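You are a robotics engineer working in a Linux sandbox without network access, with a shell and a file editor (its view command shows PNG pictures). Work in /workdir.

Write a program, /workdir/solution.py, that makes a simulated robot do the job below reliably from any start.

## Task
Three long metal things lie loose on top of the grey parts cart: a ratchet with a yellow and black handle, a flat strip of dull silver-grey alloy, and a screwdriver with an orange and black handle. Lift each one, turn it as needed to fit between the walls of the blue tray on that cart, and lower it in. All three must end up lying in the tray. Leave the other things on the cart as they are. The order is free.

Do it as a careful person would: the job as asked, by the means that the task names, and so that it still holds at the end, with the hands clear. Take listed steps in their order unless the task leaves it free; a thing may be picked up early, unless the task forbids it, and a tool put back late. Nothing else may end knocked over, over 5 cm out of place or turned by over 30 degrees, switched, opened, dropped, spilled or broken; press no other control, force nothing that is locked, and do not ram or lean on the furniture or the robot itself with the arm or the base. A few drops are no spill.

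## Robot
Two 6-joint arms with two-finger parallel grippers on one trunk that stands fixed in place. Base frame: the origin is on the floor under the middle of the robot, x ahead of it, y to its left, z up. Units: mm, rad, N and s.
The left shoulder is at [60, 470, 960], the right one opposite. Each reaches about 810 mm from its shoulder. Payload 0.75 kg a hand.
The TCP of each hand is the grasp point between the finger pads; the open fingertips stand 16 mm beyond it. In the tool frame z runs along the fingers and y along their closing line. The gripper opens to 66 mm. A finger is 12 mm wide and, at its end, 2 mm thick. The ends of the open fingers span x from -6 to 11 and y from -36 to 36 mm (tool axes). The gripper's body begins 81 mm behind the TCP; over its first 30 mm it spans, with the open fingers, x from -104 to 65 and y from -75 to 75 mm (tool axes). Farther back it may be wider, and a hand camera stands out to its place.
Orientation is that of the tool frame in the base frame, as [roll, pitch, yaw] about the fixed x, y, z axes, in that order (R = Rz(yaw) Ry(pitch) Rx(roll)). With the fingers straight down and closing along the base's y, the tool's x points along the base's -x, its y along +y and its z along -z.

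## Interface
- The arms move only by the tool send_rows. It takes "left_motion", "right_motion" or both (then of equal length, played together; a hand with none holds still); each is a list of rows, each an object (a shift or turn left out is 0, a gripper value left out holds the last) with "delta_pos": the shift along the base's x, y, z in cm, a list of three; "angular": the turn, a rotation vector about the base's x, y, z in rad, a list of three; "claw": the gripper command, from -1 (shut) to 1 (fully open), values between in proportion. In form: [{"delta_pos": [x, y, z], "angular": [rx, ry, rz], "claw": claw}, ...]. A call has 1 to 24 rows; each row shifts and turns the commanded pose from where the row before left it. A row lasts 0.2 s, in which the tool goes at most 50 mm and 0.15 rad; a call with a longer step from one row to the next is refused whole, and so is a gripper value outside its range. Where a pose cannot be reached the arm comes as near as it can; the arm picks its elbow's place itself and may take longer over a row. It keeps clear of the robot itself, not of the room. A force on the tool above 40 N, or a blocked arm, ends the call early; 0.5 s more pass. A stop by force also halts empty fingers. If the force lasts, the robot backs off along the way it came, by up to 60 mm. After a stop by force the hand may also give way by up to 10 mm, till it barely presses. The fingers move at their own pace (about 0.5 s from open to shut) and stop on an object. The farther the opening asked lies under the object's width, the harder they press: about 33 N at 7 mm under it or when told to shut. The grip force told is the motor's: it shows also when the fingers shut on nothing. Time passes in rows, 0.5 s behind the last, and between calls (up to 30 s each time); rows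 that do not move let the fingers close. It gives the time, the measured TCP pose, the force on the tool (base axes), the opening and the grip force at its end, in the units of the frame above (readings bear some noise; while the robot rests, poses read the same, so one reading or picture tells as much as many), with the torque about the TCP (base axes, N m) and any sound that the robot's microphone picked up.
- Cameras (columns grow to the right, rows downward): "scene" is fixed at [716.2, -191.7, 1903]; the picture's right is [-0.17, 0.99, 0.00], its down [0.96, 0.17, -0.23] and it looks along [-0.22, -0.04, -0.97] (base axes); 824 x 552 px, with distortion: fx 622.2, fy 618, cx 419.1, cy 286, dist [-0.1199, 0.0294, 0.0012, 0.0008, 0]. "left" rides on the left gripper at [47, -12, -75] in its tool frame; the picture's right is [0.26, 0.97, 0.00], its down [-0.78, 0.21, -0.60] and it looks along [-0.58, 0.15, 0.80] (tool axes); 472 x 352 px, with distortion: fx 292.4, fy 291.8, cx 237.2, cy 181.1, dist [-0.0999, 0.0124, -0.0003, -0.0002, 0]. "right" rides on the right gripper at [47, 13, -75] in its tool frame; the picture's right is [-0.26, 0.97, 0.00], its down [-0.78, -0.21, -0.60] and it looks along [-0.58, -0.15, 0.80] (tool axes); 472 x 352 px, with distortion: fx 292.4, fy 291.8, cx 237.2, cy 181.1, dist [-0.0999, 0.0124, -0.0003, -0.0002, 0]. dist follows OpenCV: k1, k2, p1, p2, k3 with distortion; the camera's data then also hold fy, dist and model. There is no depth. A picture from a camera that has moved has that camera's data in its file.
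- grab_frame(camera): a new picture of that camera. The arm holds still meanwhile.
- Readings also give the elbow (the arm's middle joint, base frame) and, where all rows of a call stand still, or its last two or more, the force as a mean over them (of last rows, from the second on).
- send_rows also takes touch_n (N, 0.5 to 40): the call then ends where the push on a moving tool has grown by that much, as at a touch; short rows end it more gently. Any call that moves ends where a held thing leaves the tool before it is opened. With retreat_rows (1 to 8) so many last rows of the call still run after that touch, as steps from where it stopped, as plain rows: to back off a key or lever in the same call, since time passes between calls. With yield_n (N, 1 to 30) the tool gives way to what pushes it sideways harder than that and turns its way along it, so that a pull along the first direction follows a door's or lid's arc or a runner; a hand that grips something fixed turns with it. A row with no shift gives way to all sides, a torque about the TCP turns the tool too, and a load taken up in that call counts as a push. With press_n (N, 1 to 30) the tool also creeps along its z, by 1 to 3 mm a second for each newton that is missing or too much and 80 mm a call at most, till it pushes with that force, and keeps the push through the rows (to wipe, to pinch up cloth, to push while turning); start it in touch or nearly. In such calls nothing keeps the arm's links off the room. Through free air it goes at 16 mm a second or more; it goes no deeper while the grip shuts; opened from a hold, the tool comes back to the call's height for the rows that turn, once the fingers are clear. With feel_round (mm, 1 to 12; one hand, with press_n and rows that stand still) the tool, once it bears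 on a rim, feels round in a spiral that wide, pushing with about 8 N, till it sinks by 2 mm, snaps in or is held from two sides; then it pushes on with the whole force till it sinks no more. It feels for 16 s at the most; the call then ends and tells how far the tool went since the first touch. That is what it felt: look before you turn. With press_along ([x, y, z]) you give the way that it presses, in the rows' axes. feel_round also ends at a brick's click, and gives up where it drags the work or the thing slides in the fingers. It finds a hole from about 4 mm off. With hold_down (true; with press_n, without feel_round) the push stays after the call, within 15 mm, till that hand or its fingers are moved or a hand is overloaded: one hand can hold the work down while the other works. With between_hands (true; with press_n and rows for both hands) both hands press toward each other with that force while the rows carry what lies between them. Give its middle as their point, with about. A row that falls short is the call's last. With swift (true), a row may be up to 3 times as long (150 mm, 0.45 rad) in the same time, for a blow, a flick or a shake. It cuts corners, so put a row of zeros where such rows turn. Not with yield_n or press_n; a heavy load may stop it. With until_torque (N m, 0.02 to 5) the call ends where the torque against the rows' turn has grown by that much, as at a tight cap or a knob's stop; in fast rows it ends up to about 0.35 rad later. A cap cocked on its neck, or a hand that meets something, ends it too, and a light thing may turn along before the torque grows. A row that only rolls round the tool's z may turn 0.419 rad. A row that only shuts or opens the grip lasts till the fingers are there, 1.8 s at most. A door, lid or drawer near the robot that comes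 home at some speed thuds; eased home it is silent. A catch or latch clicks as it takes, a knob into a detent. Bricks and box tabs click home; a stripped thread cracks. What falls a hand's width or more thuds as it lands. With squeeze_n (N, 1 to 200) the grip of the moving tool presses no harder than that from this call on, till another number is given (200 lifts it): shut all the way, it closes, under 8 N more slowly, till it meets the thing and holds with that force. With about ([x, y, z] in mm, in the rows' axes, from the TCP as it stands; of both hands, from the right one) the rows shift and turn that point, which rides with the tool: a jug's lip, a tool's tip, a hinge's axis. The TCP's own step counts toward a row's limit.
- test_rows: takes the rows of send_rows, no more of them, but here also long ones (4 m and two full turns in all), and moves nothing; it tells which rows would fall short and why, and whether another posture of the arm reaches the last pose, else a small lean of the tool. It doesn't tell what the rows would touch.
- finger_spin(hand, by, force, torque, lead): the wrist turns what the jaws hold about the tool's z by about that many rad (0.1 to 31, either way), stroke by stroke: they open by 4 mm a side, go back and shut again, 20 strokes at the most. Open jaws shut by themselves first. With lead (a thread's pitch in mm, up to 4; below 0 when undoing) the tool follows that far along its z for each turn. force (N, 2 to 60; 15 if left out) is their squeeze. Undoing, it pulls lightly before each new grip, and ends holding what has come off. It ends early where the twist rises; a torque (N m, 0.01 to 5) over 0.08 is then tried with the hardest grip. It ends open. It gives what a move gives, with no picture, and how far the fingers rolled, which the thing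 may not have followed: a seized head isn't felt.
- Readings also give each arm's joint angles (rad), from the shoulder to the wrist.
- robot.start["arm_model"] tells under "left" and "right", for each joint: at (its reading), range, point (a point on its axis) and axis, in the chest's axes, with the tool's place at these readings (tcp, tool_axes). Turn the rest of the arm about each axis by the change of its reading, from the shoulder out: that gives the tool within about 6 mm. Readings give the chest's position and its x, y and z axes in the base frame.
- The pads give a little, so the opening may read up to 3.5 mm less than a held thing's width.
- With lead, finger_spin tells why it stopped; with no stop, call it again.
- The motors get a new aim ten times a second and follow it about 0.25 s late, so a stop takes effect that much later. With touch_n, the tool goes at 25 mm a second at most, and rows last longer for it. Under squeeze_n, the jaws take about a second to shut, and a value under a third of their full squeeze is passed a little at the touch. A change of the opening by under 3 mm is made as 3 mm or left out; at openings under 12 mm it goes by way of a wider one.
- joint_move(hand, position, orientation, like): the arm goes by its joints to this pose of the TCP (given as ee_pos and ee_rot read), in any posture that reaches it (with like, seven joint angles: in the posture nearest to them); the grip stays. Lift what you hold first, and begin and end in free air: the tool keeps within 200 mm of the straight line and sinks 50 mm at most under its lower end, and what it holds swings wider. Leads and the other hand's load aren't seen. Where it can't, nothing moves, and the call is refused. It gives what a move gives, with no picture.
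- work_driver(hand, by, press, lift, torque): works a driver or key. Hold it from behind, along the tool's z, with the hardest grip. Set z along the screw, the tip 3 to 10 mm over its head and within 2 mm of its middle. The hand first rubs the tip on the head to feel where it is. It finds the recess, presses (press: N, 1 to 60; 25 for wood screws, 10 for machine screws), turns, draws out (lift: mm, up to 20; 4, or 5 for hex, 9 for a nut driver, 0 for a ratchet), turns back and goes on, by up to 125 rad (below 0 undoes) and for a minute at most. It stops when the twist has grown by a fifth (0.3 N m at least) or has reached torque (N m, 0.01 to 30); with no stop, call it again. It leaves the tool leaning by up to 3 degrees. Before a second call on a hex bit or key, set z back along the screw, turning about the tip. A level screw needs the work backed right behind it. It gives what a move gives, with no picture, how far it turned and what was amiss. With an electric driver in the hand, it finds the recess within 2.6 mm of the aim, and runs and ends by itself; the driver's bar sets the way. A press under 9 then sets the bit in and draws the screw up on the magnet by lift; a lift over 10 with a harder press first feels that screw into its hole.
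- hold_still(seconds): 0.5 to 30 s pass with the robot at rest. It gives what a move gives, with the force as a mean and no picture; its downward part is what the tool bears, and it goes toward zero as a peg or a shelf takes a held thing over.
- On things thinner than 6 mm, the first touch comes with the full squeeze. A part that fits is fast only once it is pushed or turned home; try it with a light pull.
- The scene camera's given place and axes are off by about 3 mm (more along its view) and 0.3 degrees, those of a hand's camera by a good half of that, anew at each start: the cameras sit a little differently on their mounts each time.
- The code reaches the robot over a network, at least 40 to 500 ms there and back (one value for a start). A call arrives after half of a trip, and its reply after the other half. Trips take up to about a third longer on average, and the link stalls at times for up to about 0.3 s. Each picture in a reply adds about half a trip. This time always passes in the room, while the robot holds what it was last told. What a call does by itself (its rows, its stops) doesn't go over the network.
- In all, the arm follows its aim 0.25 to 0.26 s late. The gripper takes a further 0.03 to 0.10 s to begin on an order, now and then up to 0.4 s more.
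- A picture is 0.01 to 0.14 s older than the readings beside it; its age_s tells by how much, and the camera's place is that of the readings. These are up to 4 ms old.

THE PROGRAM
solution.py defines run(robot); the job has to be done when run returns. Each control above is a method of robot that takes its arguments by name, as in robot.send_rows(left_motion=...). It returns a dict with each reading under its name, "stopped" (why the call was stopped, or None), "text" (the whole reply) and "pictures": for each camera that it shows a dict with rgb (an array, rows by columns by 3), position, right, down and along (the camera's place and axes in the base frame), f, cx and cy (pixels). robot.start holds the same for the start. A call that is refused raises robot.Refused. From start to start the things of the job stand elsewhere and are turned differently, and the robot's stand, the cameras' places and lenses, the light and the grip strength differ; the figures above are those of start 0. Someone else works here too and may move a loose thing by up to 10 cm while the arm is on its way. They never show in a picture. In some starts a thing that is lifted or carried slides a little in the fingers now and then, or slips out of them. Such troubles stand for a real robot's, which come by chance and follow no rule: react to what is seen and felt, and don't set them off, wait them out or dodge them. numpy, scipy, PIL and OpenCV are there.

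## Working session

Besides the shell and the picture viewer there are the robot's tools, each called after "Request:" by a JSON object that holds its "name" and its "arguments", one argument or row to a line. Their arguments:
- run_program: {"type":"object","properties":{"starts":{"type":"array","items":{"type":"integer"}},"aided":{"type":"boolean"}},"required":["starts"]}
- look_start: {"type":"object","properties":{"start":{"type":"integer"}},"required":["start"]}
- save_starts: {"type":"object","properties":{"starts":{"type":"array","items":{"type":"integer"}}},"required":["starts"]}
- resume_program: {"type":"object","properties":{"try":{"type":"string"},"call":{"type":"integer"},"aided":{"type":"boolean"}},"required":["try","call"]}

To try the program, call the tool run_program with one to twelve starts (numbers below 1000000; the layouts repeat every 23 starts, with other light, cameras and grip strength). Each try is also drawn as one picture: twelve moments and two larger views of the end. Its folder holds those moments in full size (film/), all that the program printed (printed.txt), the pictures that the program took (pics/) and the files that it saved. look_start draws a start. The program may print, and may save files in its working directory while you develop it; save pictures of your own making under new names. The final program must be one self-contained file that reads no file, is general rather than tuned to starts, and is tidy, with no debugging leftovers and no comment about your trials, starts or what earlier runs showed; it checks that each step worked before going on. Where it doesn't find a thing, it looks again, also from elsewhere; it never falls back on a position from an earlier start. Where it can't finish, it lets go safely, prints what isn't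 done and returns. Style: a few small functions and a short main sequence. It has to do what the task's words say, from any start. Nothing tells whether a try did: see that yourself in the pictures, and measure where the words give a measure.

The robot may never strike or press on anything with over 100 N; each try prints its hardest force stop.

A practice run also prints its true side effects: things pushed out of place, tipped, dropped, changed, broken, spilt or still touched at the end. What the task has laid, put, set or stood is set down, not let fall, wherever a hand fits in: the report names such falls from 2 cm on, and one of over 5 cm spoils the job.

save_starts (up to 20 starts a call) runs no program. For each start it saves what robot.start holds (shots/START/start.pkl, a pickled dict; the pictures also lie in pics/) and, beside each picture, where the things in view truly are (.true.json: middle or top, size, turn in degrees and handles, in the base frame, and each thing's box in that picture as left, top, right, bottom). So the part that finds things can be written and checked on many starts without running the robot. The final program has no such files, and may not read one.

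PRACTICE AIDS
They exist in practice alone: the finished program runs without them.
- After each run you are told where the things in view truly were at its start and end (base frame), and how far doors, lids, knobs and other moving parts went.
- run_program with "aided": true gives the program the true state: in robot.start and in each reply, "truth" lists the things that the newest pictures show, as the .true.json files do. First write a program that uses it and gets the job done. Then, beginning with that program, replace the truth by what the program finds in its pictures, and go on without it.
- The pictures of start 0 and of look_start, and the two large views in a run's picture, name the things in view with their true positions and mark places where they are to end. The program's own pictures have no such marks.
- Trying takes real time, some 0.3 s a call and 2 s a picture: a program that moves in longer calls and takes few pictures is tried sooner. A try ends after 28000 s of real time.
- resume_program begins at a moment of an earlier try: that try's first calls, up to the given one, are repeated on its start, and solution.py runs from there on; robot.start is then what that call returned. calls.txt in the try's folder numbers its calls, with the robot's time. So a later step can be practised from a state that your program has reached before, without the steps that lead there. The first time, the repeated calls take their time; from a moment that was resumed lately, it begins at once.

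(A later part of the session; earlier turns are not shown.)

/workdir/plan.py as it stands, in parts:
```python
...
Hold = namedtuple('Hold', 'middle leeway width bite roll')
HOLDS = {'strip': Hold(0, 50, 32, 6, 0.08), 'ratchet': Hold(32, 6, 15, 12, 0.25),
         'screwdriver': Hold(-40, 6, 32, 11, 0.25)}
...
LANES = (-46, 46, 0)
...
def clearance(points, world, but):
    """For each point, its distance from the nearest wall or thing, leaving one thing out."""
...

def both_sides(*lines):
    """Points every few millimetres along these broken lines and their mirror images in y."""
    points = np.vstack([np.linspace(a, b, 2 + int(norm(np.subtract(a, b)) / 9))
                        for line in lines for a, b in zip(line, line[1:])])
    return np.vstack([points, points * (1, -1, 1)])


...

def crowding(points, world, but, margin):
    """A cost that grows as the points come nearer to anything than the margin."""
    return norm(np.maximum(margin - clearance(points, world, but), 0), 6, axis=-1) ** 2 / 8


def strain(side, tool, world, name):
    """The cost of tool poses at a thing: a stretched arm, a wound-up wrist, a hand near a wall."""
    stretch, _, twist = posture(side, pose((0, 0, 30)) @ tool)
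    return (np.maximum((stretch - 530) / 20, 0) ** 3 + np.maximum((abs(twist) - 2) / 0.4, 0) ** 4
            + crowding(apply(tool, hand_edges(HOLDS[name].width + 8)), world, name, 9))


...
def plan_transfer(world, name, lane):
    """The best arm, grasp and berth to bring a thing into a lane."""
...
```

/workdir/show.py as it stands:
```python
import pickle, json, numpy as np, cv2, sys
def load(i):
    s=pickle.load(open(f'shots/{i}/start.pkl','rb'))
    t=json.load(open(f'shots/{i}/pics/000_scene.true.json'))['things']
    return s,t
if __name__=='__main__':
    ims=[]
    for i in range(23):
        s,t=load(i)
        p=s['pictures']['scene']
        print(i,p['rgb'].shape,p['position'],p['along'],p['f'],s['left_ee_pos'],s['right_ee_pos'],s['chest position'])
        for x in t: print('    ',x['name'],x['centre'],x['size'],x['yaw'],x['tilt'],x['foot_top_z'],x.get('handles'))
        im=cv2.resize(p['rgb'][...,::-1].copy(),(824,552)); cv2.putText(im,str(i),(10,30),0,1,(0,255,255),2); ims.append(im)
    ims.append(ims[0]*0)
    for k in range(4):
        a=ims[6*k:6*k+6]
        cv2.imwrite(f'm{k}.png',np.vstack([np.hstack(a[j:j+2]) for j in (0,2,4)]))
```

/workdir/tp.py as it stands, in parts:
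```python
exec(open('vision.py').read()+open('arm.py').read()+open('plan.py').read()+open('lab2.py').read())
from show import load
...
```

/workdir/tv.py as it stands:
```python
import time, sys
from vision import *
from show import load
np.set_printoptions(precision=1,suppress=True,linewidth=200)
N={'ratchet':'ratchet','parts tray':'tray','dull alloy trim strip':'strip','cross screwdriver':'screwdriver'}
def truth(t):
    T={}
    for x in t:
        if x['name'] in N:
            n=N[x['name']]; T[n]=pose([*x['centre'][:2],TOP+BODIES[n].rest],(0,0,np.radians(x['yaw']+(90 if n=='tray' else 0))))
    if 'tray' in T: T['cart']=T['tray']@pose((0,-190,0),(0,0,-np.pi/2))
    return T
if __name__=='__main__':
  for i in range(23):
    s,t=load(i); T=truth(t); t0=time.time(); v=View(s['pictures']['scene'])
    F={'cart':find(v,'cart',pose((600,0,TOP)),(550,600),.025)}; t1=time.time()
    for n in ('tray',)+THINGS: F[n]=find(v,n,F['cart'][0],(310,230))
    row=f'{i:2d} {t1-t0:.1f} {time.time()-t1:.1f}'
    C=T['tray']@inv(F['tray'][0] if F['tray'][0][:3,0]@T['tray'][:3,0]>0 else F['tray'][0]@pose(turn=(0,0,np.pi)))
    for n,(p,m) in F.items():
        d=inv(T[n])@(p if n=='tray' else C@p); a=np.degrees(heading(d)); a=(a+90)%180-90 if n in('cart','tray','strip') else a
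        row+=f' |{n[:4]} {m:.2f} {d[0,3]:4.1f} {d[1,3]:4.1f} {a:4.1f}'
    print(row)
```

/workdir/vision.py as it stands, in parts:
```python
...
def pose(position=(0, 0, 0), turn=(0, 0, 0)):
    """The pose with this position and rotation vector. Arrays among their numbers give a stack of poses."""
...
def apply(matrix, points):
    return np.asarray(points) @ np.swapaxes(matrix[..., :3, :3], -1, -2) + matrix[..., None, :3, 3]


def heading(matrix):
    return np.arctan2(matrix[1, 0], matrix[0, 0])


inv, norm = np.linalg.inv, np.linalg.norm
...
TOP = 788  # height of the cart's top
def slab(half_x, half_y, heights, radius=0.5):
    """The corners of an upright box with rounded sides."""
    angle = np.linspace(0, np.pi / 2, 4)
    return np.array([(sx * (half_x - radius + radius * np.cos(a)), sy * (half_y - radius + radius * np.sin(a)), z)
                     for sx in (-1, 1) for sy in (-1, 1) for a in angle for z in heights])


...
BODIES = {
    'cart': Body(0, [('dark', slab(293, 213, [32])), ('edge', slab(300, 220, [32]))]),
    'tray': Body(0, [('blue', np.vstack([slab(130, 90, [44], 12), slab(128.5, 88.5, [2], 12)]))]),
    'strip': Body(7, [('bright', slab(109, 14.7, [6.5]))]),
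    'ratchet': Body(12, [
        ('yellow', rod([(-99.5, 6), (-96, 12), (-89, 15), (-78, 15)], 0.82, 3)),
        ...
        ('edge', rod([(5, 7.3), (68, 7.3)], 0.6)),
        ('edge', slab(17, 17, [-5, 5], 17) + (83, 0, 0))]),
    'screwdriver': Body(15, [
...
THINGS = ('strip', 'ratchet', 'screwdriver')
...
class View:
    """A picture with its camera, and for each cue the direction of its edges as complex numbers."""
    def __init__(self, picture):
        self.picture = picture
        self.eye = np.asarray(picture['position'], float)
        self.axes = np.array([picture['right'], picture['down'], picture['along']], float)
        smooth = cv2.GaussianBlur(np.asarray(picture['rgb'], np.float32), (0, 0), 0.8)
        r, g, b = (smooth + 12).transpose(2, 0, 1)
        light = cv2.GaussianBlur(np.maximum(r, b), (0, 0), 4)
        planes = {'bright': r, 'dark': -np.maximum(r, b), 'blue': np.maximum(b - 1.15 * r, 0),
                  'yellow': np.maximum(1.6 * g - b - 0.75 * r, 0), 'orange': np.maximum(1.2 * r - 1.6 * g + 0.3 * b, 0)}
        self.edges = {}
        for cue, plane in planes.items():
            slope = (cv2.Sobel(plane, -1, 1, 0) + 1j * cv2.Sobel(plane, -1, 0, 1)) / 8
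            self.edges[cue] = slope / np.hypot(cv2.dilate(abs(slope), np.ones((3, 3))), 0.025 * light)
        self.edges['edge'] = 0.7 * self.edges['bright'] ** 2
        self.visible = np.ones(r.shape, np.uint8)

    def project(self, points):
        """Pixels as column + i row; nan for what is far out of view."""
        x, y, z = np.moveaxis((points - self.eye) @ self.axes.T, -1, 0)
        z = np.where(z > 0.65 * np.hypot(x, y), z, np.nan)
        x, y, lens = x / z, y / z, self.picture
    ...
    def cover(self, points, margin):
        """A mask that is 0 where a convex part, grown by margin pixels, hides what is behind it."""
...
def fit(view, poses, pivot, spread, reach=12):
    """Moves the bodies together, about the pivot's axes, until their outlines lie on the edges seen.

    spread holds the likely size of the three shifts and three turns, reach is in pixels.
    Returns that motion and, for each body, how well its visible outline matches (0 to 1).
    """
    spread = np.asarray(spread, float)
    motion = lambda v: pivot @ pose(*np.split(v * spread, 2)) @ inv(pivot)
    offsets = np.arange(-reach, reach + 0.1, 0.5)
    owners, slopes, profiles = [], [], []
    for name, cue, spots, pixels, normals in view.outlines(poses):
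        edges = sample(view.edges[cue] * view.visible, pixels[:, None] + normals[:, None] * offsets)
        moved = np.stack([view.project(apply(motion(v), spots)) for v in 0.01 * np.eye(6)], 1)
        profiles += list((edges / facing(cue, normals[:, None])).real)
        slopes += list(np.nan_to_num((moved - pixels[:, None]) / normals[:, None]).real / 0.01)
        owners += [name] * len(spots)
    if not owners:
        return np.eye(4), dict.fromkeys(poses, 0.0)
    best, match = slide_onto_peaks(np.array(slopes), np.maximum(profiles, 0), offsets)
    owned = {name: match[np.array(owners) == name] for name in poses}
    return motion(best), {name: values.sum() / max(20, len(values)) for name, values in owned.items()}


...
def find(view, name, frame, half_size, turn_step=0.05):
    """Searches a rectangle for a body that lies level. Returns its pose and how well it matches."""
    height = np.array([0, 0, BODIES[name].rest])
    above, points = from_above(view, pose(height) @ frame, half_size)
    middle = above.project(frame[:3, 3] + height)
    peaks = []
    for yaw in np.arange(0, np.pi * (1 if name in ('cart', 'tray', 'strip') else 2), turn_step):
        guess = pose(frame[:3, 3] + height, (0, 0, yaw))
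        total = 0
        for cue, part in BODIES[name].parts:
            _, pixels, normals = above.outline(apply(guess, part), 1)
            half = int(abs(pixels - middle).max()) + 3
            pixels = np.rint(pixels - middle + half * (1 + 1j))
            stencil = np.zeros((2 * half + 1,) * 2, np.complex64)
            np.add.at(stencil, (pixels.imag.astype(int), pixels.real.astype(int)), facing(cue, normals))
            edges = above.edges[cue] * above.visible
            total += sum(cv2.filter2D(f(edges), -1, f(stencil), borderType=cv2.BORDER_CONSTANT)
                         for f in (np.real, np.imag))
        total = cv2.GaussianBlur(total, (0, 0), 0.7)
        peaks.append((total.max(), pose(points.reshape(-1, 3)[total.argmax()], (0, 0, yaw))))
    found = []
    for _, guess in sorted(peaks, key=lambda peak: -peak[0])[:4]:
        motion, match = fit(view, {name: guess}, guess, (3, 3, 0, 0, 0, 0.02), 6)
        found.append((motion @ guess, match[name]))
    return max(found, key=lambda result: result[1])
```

```bash
cd /workdir && export OMP_NUM_THREADS=1 && python3 - <<'E'
s=open('vision.py').read()
s=s.replace('''def heading(matrix):
    return np.arctan2(matrix[1, 0], matrix[0, 0])
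''','''def offset(start, end):
    """The shift and the turn, in the base's axes, that lead from one pose to another."""
    return np.r_[(end - start)[:3, 3], Rotation.from_matrix(end[:3, :3] @ start[:3, :3].T).as_rotvec()]


def displaced(start, change):
    """The pose to which such an offset leads."""
    return pose(start[:3, 3] + change[:3], change[3:]) @ pose(-start[:3, 3]) @ start


def raised(matrix, height):
    return pose((0, 0, height)) @ matrix
''')
s=s.replace('''        self.visible = np.ones(r.shape, np.uint8)

''','''        self.visible = np.ones(r.shape, np.uint8)

    def move(self, motion):
        self.eye, self.axes = apply(motion, [self.eye])[0], self.axes @ motion[:3, :3].T

''')
s=s.replace('''    Returns that motion and, for each body, how well its visible outline matches (0 to 1).''','''    Returns that motion and, for each body, how well each sample of its visible outline matches (0 to 1).''')
s=s.replace('''        return np.eye(4), dict.fromkeys(poses, 0.0)''','''        return np.eye(4), dict.fromkeys(poses, np.zeros(0))''')
s=s.replace('''    owned = {name: match[np.array(owners) == name] for name in poses}
    return motion(best), {name: values.sum() / max(20, len(values)) for name, values in owned.items()}
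''','''    return motion(best), {name: match[np.array(owners) == name] for name in poses}


def quality(match):
    return match.sum() / max(20, len(match))


def slide(view, name, place):
    """How far along its length a partly hidden body lies from this pose."""
    found = []
    for shift in np.arange(-108, 109, 12):
        guess = place @ pose((shift, 0, 0))
        motion, match = fit(view, {name: guess}, guess, (5, 4, 0, 0, 0, 0.02), 8)
        found.append(((match[name] - 0.25).sum() - abs(shift) / 20, (inv(place) @ motion @ guess)[0, 3]))
    return max(found)[1]
''')
s=s.replace("found.append((motion @ guess, match[name]))","found.append((motion @ guess, quality(match[name])))")
s=s.replace("slab(17, 17, [-5, 5], 17)","slab(17, 17, [-9, 8], 17)")
open('vision.py','w').write(s)
t=open('tv.py').read().replace('heading(d)','np.arctan2(d[1,0],d[0,0])'); open('tv.py','w').write(t)
s=open('plan.py').read()
a=s.index('def both_sides'); b=s.index('def crowding')
open('plan.py','w').write(s[:a]+s[b:])
E
cat > arm.py <<'E'


# ---------------------------------------------------------------- arms

SHOULDERS = {'left': np.array([60.0, 470, 960]), 'right': np.array([60.0, -470, 960])}
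ARM_LENGTH = 606   # shoulder to wrist, stretched
MAX_STRETCH = 586
HAND_LENGTH = 200  # wrist to TCP
FULL_GAP = 66
FINGER = np.array([(x, y, z) for z, xs, ys in ((16, (-4, 9), (0, 2)), (-20, (-13, 17), (2, 17)),
                                               (-42, (-19, 26), (4, 26)), (-65, (-22, 30), (6, 28)))
                   for x in xs for y in ys], float)
DOWNWARD = pose(turn=(0, np.pi, 0))


def both_sides(*lines):
    """Points every few millimetres along these broken lines and their mirror images in y."""
    points = np.vstack([np.linspace(a, b, 2 + int(norm(np.subtract(a, b)) / 9))
                        for line in lines for a, b in zip(line, line[1:])])
    return np.vstack([points, points * (1, -1, 1)])


def hand_edges(gap):
    """The outer edges of the fingers, the gripper's body and its cameras, in the tool frame."""
    tip, root = gap / 2 + 2, gap / 2 + 28
    return both_sides([(-3, tip, 16), (-20, root, -45), (-20, 75, -81)],
                      [(8, tip, 16), (27, root, -45), (20, 75, -81)],
                      [(37, 25, -77), (62, 25, -77), (65, 25, -110)],
                      [(-60, 25, -103), (-104, 25, -103), (-110, 25, -135)])


def wrist(tool):
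    return tool[..., :3, 3] - HAND_LENGTH * tool[..., :3, 2]


def posture(side, tool):
    """For tool poses: the wrist's distance from the shoulder, the arm's bearing and the last joint's angle."""
    x, y, z = np.moveaxis(wrist(tool) - SHOULDERS[side], -1, 0)
    stretch, bearing = np.sqrt(x * x + y * y + z * z), np.arctan2(y, x)
    slope = np.arcsin(z / stretch) - np.arccos(np.minimum(stretch / ARM_LENGTH, 1))
    forearm = np.stack([np.cos(bearing), np.sin(bearing), np.tan(slope)], -1)
    twist = np.arctan2(-np.sum(forearm * tool[..., :3, 1], -1), -np.sum(forearm * tool[..., :3, 0], -1))
    return stretch, bearing, twist


def within_reach(side, tool):
    """The tool pose, drawn toward the shoulder at its height as far as the arm's length demands."""
    x, y, z = wrist(tool) - SHOULDERS[side]
    excess = max(0, 1 - np.sqrt(MAX_STRETCH ** 2 - z * z) / np.hypot(x, y))
    return pose((-excess * x, -excess * y, 0)) @ tool


def path(side, start, end, step):
    """Tool poses from start to end. The wrist goes straight and turns within its range."""
    spin = sum(posture(side, end)[1:]) - sum(posture(side, start)[1:])
    lean = offset(start, pose(turn=(0, 0, -spin)) @ end)[3:]
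    shift = wrist(end) - wrist(start)
    count = int((norm(shift) + 300 * (abs(spin) + norm(lean))) / step) + 1
    return [pose(wrist(start) + t * shift, (0, 0, t * spin)) @ pose(turn=t * lean) @ pose(-start[:3, 3])
            @ start @ pose((0, 0, HAND_LENGTH)) for t in np.linspace(0, 1, count + 1)]


class Arm:
    """One arm. Its readings trail the command, and the tool lies off the readings by an error that is seen."""

    def __init__(self, robot, side):
        self.robot, self.side, self.reply = robot, side, robot.start
        self.command = self.reading
        self.error = np.zeros(6)

    @property
    def reading(self):
        turn = Rotation.from_euler('xyz', self.reply[self.side + '_ee_rot']).as_rotvec()
        return pose(self.reply[self.side + '_ee_pos'], turn)

    @property
    def tool(self):
        return displaced(self.reading, self.error)

    @property
    def gap(self):
        return self.reply[self.side + '_finger_gap']

    def send(self, rows, **options):
        """Returns whether the rows ran to their end."""
        self.reply = self.robot.send_rows(**{self.side + '_motion': rows}, **options)
        cut_short = self.reply['stopped'] or 'out of reach' in self.reply['text']
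        if cut_short:
            self.command = self.reading
        return not cut_short

    def grip(self, gap):
        self.send([{'claw': 2 * min(gap / FULL_GAP, 1) - 1}, {'delta_pos': [0, 0, 0]}])

    def drive(self, end, step, **options):
        poses = path(self.side, self.command, within_reach(self.side, end), step)
        rows = [{'delta_pos': (change[:3] / 10).tolist(), 'angular': change[3:].tolist()}
                for change in map(offset, poses, poses[1:])]
        self.command = poses[-1]
        return all(self.send(rows[i:i + 24], **options) for i in range(0, len(rows), 24))

    def steer(self, target, step=8, **options):
        """Moves the tool to the target, allowing for the arm's present sag."""
        return self.drive(displaced(target, offset(self.tool, self.command)), step, **options)

    def centre(self, target):
        """Steers to the target, then works off the sideways miss that friction leaves."""
        self.steer(target)
        for _ in range(4):
            miss = offset(target, self.tool)
            if norm(miss[:2]) > 2:
                self.steer(raised(target, miss[2]))

    def park(self):
        self.drive(pose((300, 0.9 * SHOULDERS[self.side][1], 1060)) @ DOWNWARD, 40)

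    def look(self):
        """The hand camera's view, without the fingers."""
        view = View(self.robot.grab_frame(camera=self.side)['pictures'][self.side])
        view.move(self.tool @ inv(self.reading))
        for sign in (-1, 1):
            view.visible &= view.cover(apply(self.tool, (FINGER + (0, self.gap / 2, 0)) * (1, sign, 1)), 5)
        return view

    def look_from_above(self):
        """The scene camera's view, without this hand and forearm."""
        view = View(self.robot.grab_frame(camera='scene')['pictures']['scene'])
        joint = slab(40, 40, (-40, 40))
        for end in (apply(self.tool, hand_edges(self.gap)[::2]), joint + self.reply[self.side + '_elbow']):
            view.visible &= view.cover(np.vstack([end, joint + wrist(self.tool)]), 3)
        return view

    def locate(self, view, world, doubt):
        """Corrects the tool's error so that the hand's view agrees with the map. Returns the matches."""
        for scale in (doubt, 0.2):
            spread = scale * np.array([8, 8, 5, 0.04, 0.04, 0.04])
            motion, match = fit(view, world, pose(self.tool[:3, 3]), spread, round(55 * scale))
            self.error = offset(self.reading, inv(motion) @ self.tool)
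            view.move(inv(motion))
        return match
E
cat > main.py <<'E'


def plan_next(world, names):
    """Shares out the lanes among these things and returns the plan for the hardest of them."""
    plans = {(name, lane): plan_transfer(world, name, lane) for name in names for lane in LANES}
    shares = [[plans[pair] for pair in zip(names, lanes)] for lanes in itertools.permutations(LANES)]
    return max(min(shares, key=lambda share: sum(plan.cost for plan in share)), key=lambda plan: plan.cost)


# ---------------------------------------------------------------- the job

CARRY = 80  # how high a thing is carried over the cart's top


def survey(robot):
    view = View(robot.grab_frame(camera='scene')['pictures']['scene'])
    world = {'cart': find(view, 'cart', pose((600, 0, TOP)), (550, 600), 0.025)[0]}
    for name in ('tray',) + THINGS:
        place, match = find(view, name, world['cart'], (310, 230))
        if match > 0.3:
            world[name] = place
    return world


def in_tray(world, name):
    points = np.vstack([part for _, part in BODIES[name].parts])
    return (abs(apply(inv(world['tray']) @ world[name], points))[:, :2] < (127, 89)).all()


def pick(arm, world, plan):
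    name, width = plan.name, HOLDS[plan.name].width
    goal = world[name] @ plan.grasp
    arm.error = np.zeros(6)
    arm.grip(width + 14)
    arm.drive(raised(goal @ pose((0, 0, -90)), 20), 35)
    arm.steer(goal @ pose((0, 0, -85)))
    for doubt, back in ((1, 55), (0.35, 30), (0.3, 10)):
        if quality(arm.locate(arm.look(), world, doubt)[name]) < 0.2:
            return False
        arm.centre(goal @ pose((0, 0, -back)))
    if abs(slide(arm.look_from_above(), name, world[name])) > 10:
        return False
    arm.grip(width + 8)
    arm.steer(goal)
    arm.grip(0)
    if abs(arm.gap - width) > 6:
        return False
    arm.steer(raised(goal, CARRY))
    arm.steer(raised(goal, CARRY))
    return arm.gap > 4


def slide_in_hand(view, tool, plan):
    place = tool @ inv(plan.grasp)
    pivot = place @ pose((plan.grasp[0, 3], 0, 0))
    for scale in (1, 0.25):
        place = fit(view, {plan.name: place}, pivot, scale * np.array([10, 2, 3, 0, 0.1, 0.02]), round(50 * scale))[0] @ place
    for _, part in BODIES[plan.name].parts:
        view.visible &= view.cover(apply(place, part), 6)
    return place


def put(arm, world, plan):
    name = plan.name
    rest = {key: place for key, place in world.items() if key != name}
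    goal = world['tray'] @ plan.berth @ plan.grasp
    arm.steer(raised(goal, CARRY), 25)
    for doubt, height in ((0.8, 60), (0.35, 30), (0.3, 10)):
        if arm.gap < 4:
            return False
        view = arm.look()
        held = slide_in_hand(view, arm.tool, plan)
        along = (inv(held) @ arm.tool)[0, 3] - plan.grasp[0, 3]
        arm.locate(view, rest, doubt)
        along -= slide(arm.look_from_above(), name, arm.tool @ inv(plan.grasp) @ pose((-along, 0, 0)))
        goal = world['tray'] @ plan.berth @ pose((along, 0, 0)) @ plan.grasp
        arm.centre(raised(goal, height))
    arm.steer(raised(goal, -3))
    return True


def withdraw(arm):
    arm.grip(arm.gap + 8)
    arm.steer(raised(arm.tool @ pose((0, 0, -70)), 40), 12)
    arm.park()


def run(robot):
    arms = {side: Arm(robot, side) for side in SHOULDERS}
    for arm in arms.values():
        arm.park()
    for _ in range(7):
        world = survey(robot)
        left = [name for name in THINGS if name in world and not in_tray(world, name)]
        if not left:
            break
        plan = plan_next(world, left)
        if pick(arms[plan.side], world, plan):
            put(arms[plan.side], world, plan)
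        withdraw(arms[plan.side])
E
cat > debug.py <<'E'


# ---- lab only
import pickle, time
np.set_printoptions(precision=1,suppress=True,linewidth=200)
N={'ratchet':'ratchet','parts tray':'tray','dull alloy trim strip':'strip','cross screwdriver':'screwdriver'}
G={'truth':{}}; LOG=[]; OUT=open('trace.txt','w')
def say(*a): print(*a,file=OUT,flush=True)
def f6(o): return '['+' '.join(f'{x:.1f}' for x in o[:3])+' | '+' '.join(f'{x:.1f}' for x in np.degrees(o[3:]))+']'
def wrap(owner,name,after=None,before=None):
    d=globals() if owner is None else None
    f=d[name] if d else getattr(owner,name)
    def g(*a,**k):
        if before: before(*a,**k)
        r=f(*a,**k)
        if after: after(r,*a,**k)
        return r
    if d: d[name]=g
    else: setattr(owner,name,g)
class Spy:
    def __init__(s,r): s.r=r; s.n=0; s.start=r.start; s.Refused=r.Refused; s.see(r.start)
    def see(s,r):
        for x in r.get('truth') or []:
            n=N.get(x['name'])
            if n:
                v=(*x['centre'],x['yaw'],x['tilt'],*x['foot_top_z']); o=G['truth'].get(n); G['truth'][n]=v
                if o is None or abs(np.subtract(v,o)).max()>1:
                    t=G['truth'].get('tray',v); d=apply(inv(pose((*t[:2],TOP),(0,0,np.radians(t[3])))),[v[:3]])[0]
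                    say(f'      TRUE {n} {v[:3]} uvz {d} yaw {v[3]-t[3] if n!="tray" else v[3]} tilt {v[4]} z {v[5]-TOP}..{v[6]-TOP}')
    def grab_frame(s,**k):
        r=s.r.grab_frame(**k); s.n+=1; G['n']=s.n; s.see(r); a=G.get('arm')
        LOG.append(dict(n=s.n,cam=k['camera'],truth=dict(G['truth']),world=dict(G.get('world') or {}),plan=G.get('plan'),stage=G.get('stage'),reply=a and {k:v for k,v in a.reply.items() if k not in('pictures','arm_model')},error=a and a.error.copy(),side=a and a.side))
        return r
    def send_rows(s,**k):
        r=s.r.send_rows(**k); s.n+=1; G['n']=s.n; return r
def a_send(r,a,rows,**k):
    G['arm']=a; t=a.reply['text']; extra=[l for l in t.split('\n') if not l.startswith(('time','left_','right_','chest'))]
    say(f'    #{G["n"]} {a.side[0]} rows {len(rows)} z {a.tool[2,3]-TOP:.1f} lag {f6(offset(a.command,a.reading))} F {np.array(a.reply[a.side+"_force"])} gap {a.gap} st {posture(a.side,a.reading)[0]:.0f}',k or '',' '.join(extra)[:300])
wrap(Arm,'send',a_send)
wrap(Arm,'centre',lambda r,a,t:say('   miss',f6(offset(t,a.tool))))
wrap(Arm,'locate',lambda r,a,v,w,d:say(f'   locate #{G["n"]} err',f6(a.error),{k[:5]:(round(float(quality(m)),2),len(m)) for k,m in r.items() if len(m)}))
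wrap(None,'slide',lambda r,v,n,p:say(f'   slide #{G["n"]} {n} {r:.1f} guess in tray {(inv(G["world"]["tray"])@p)[:3,3]}'))
wrap(None,'slide_in_hand',lambda r,v,t,p:say(f'   inhand #{G["n"]}',f6(offset(p.grasp,inv(r)@t))))
wrap(None,'find',lambda r,v,n,*a:say(f'  find #{G["n"]} {n} {r[1]:.2f} {r[0][:3,3]} {np.degrees(np.arctan2(r[0][1,0],r[0][0,0])):.1f}'))
wrap(None,'survey',lambda r,*a:G.update(world=r),lambda *a:G.update(stage='survey'))
def desc(W,p):
    o=f'{p.name[:5]} {p.cost:5.1f} {p.side[0]} s{p.grasp[0,3]:4.0f} p{np.degrees(np.arcsin(p.grasp[0,2])):4.0f} at {p.berth[0,3]:3.0f} {p.berth[1,3]:3.0f}'
    for P in (W[p.name],W['tray']@p.berth):
        T=P@p.grasp; st,_,tw=posture(p.side,T); y=np.cross([0,0,1],P[:3,0])
        o+=f' | st {st:3.0f} tw {np.degrees(tw):4.0f} r {np.degrees(np.arctan2(T[:3,2]@y,-T[2,2])):3.0f} c {clearance(apply(T,hand_edges(HOLDS[p.name].width+8)),W,p.name).min():2.0f}'
    return o
def both(*a): say(*a); print(*a)
wrap(None,'plan_next',lambda r,w,n:(G.update(plan=tuple(r)),both(f'PLAN #{G["n"]}',desc(w,r))))
for n_ in ('pick','put'): wrap(None,n_,lambda r,*a,n_=n_:(say if r else both)(' ',n_,r,G['n']),lambda *a,n_=n_:G.update(stage=n_))
run_=run
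def run(robot):
    try: run_(Spy(robot))
    finally: pickle.dump(LOG,open('log.pkl','wb'))
E
cat > mk.sh <<'E'
cat vision.py arm.py plan.py main.py > core.py
if [ "$1" = final ]; then cp core.py solution.py; else cat core.py debug.py > solution.py; fi
E
sed -i "s/'strip': Hold(0, 50,/'strip': Hold(0, 70,/; s/(stretch - 530) \/ 20/(stretch - 535) \/ 20/; s/posture(side, pose((0, 0, 30)) @ tool)/posture(side, raised(tool, 30))/" plan.py
sh mk.sh; python3 -c "import solution"
```

```text
(no output)
```

Request:
{"name": "run_program", "arguments": {
  "starts": [2,5,11],
  "aided": true
}}

```text
start 2: the program ran to its end; ended at 358 s after 101 calls; force stops 3, the hardest at 53 N; side effects: none; picture: runs/007_start2/film.png
truly, at the start (base frame, mm): ratchet middle [580.0, 7.0, 804.0], turned -132.0 degrees; parts tray middle [461.0, 114.0, 811.0], turned -42.0 degrees; dull alloy trim strip middle [608.0, 217.0, 795.0], turned -42.0 degrees; cross screwdriver middle [374.0, -44.0, 803.0], turned -42.0 degrees
truly, at the end (base frame, mm): ratchet middle [671.0, -14.0, 804.0], turned -139.0 degrees; parts tray middle [517.0, 131.0, 811.0], turned -42.0 degrees; dull alloy trim strip middle [648.0, 210.0, 795.0], turned -42.0 degrees; cross screwdriver middle [401.0, -67.0, 803.0], turned -42.0 degrees
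PLAN #3 ratch  12.5 r s  33 p -35 at  -8 -43 | st 560 tw    7 r   6 c 10 | st 550 tw  -14 r   4 c  5
  pick False 7
PLAN #11 ratch  24.8 r s  32 p -58 at   5   0 | st 560 tw    9 r   1 c 28 | st 517 tw -125 r   1 c  2
  pick False 17
PLAN #23 ratch  24.8 r s  31 p -57 at   5   0 | st 562 tw  -11 r   5 c 27 | st 519 tw -109 r   3 c  2
  pick False 31
PLAN #35 ratch  25.1 r s  31 p -58 at   5  -1 | st 561 tw  -25 r   6 c 26 | st 521 tw  -98 r  12 c  2
  pick False 40
PLAN #45 ratch  24.8 r s  32 p -59 at   6   1 | st 558 tw   28 r   0 c 28 | st 515 tw -129 r   2 c  2
  pick False 54
PLAN #59 strip  22.9 l s  35 p -13 at  -1  44 | st 541 tw  -22 r  -4 c -1 | st 541 tw   97 r  -9 c  8
  pick False 75
PLAN #79 strip  24.3 l s  34 p -17 at   1  44 | st 542 tw  -24 r  -2 c -2 | st 545 tw   99 r  -8 c  7
  pick False 98

start 5: the program ran to its end; ended at 260 s after 135 calls; force stops 0; side effects: trolley tray was pushed out of place; picture: runs/007_start5/film.png
truly, at the start (base frame, mm): ratchet middle [594.0, 55.0, 804.0], turned -134.0 degrees; parts tray middle [480.0, 167.0, 811.0], turned -44.0 degrees; dull alloy trim strip middle [631.0, 264.0, 795.0], turned -44.0 degrees; cross screwdriver middle [386.0, 15.0, 803.0], turned -44.0 degrees; shampoo bottle middle [689.0, -234.0, 885.0], turned -134.0 degrees
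truly, at the end (base frame, mm): ratchet middle [547.0, 202.0, 808.0], turned -130.0 degrees; parts tray middle [518.0, 233.0, 811.0], turned -41.0 degrees; dull alloy trim strip middle [481.0, 285.0, 799.0], turned -134.0 degrees; cross screwdriver middle [529.0, 248.0, 807.0], turned 44.0 degrees
PLAN #3 ratch  17.7 l s  33 p  -3 at  -1 -46 | st 533 tw  -97 r  42 c  2 | st 424 tw  -89 r  40 c 16
  pick False 20
PLAN #25 ratch  13.3 l s  33 p  -2 at  -2 -44 | st 572 tw -100 r  28 c  5 | st 435 tw  -95 r  27 c 23
PLAN #60 strip  11.3 l s  24 p  -9 at  -0  46 | st 547 tw  -30 r   1 c  1 | st 492 tw -107 r   9 c  8
PLAN #99 screw   0.6 l s -40 p  -3 at   0  -0 | st 510 tw    6 r  -9 c  8 | st 483 tw   76 r  -8 c 14

start 11: the program ran to its end; ended at 215 s after 110 calls; force stops 0; side effects: none; picture: runs/007_start11/film.png
truly, at the start (base frame, mm): ratchet middle [622.0, -78.0, 804.0], turned -138.0 degrees; parts tray middle [516.0, 42.0, 811.0], turned -48.0 degrees; dull alloy trim strip middle [673.0, 128.0, 795.0], turned -48.0 degrees; cross screwdriver middle [412.0, -104.0, 803.0], turned -48.0 degrees; measuring set case middle [454.0, -897.0, 820.0], turned -138.0 degrees
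truly, at the end (base frame, mm): ratchet middle [536.0, -3.0, 808.0], turned -138.0 degrees; parts tray middle [507.0, 40.0, 811.0], turned -49.0 degrees; dull alloy trim strip middle [517.0, 43.0, 799.0], turned 41.0 degrees; cross screwdriver middle [486.0, 88.0, 807.0], turned 47.0 degrees; shampoo bottle middle [697.0, -373.0, 885.0], turned -138.0 degrees
PLAN #3 strip  37.4 l s  53 p -29 at   4   4 | st 562 tw  -31 r  -4 c -0 | st 567 tw  117 r  18 c  5
PLAN #38 screw  20.7 r s -41 p  27 at  -3  44 | st 535 tw -122 r   2 c  0 | st 552 tw  -11 r   8 c  5
PLAN #77 ratch   7.5 r s  33 p -30 at  -4 -50 | st 553 tw    0 r  10 c 10 | st 543 tw  -19 r  12 c  6
```

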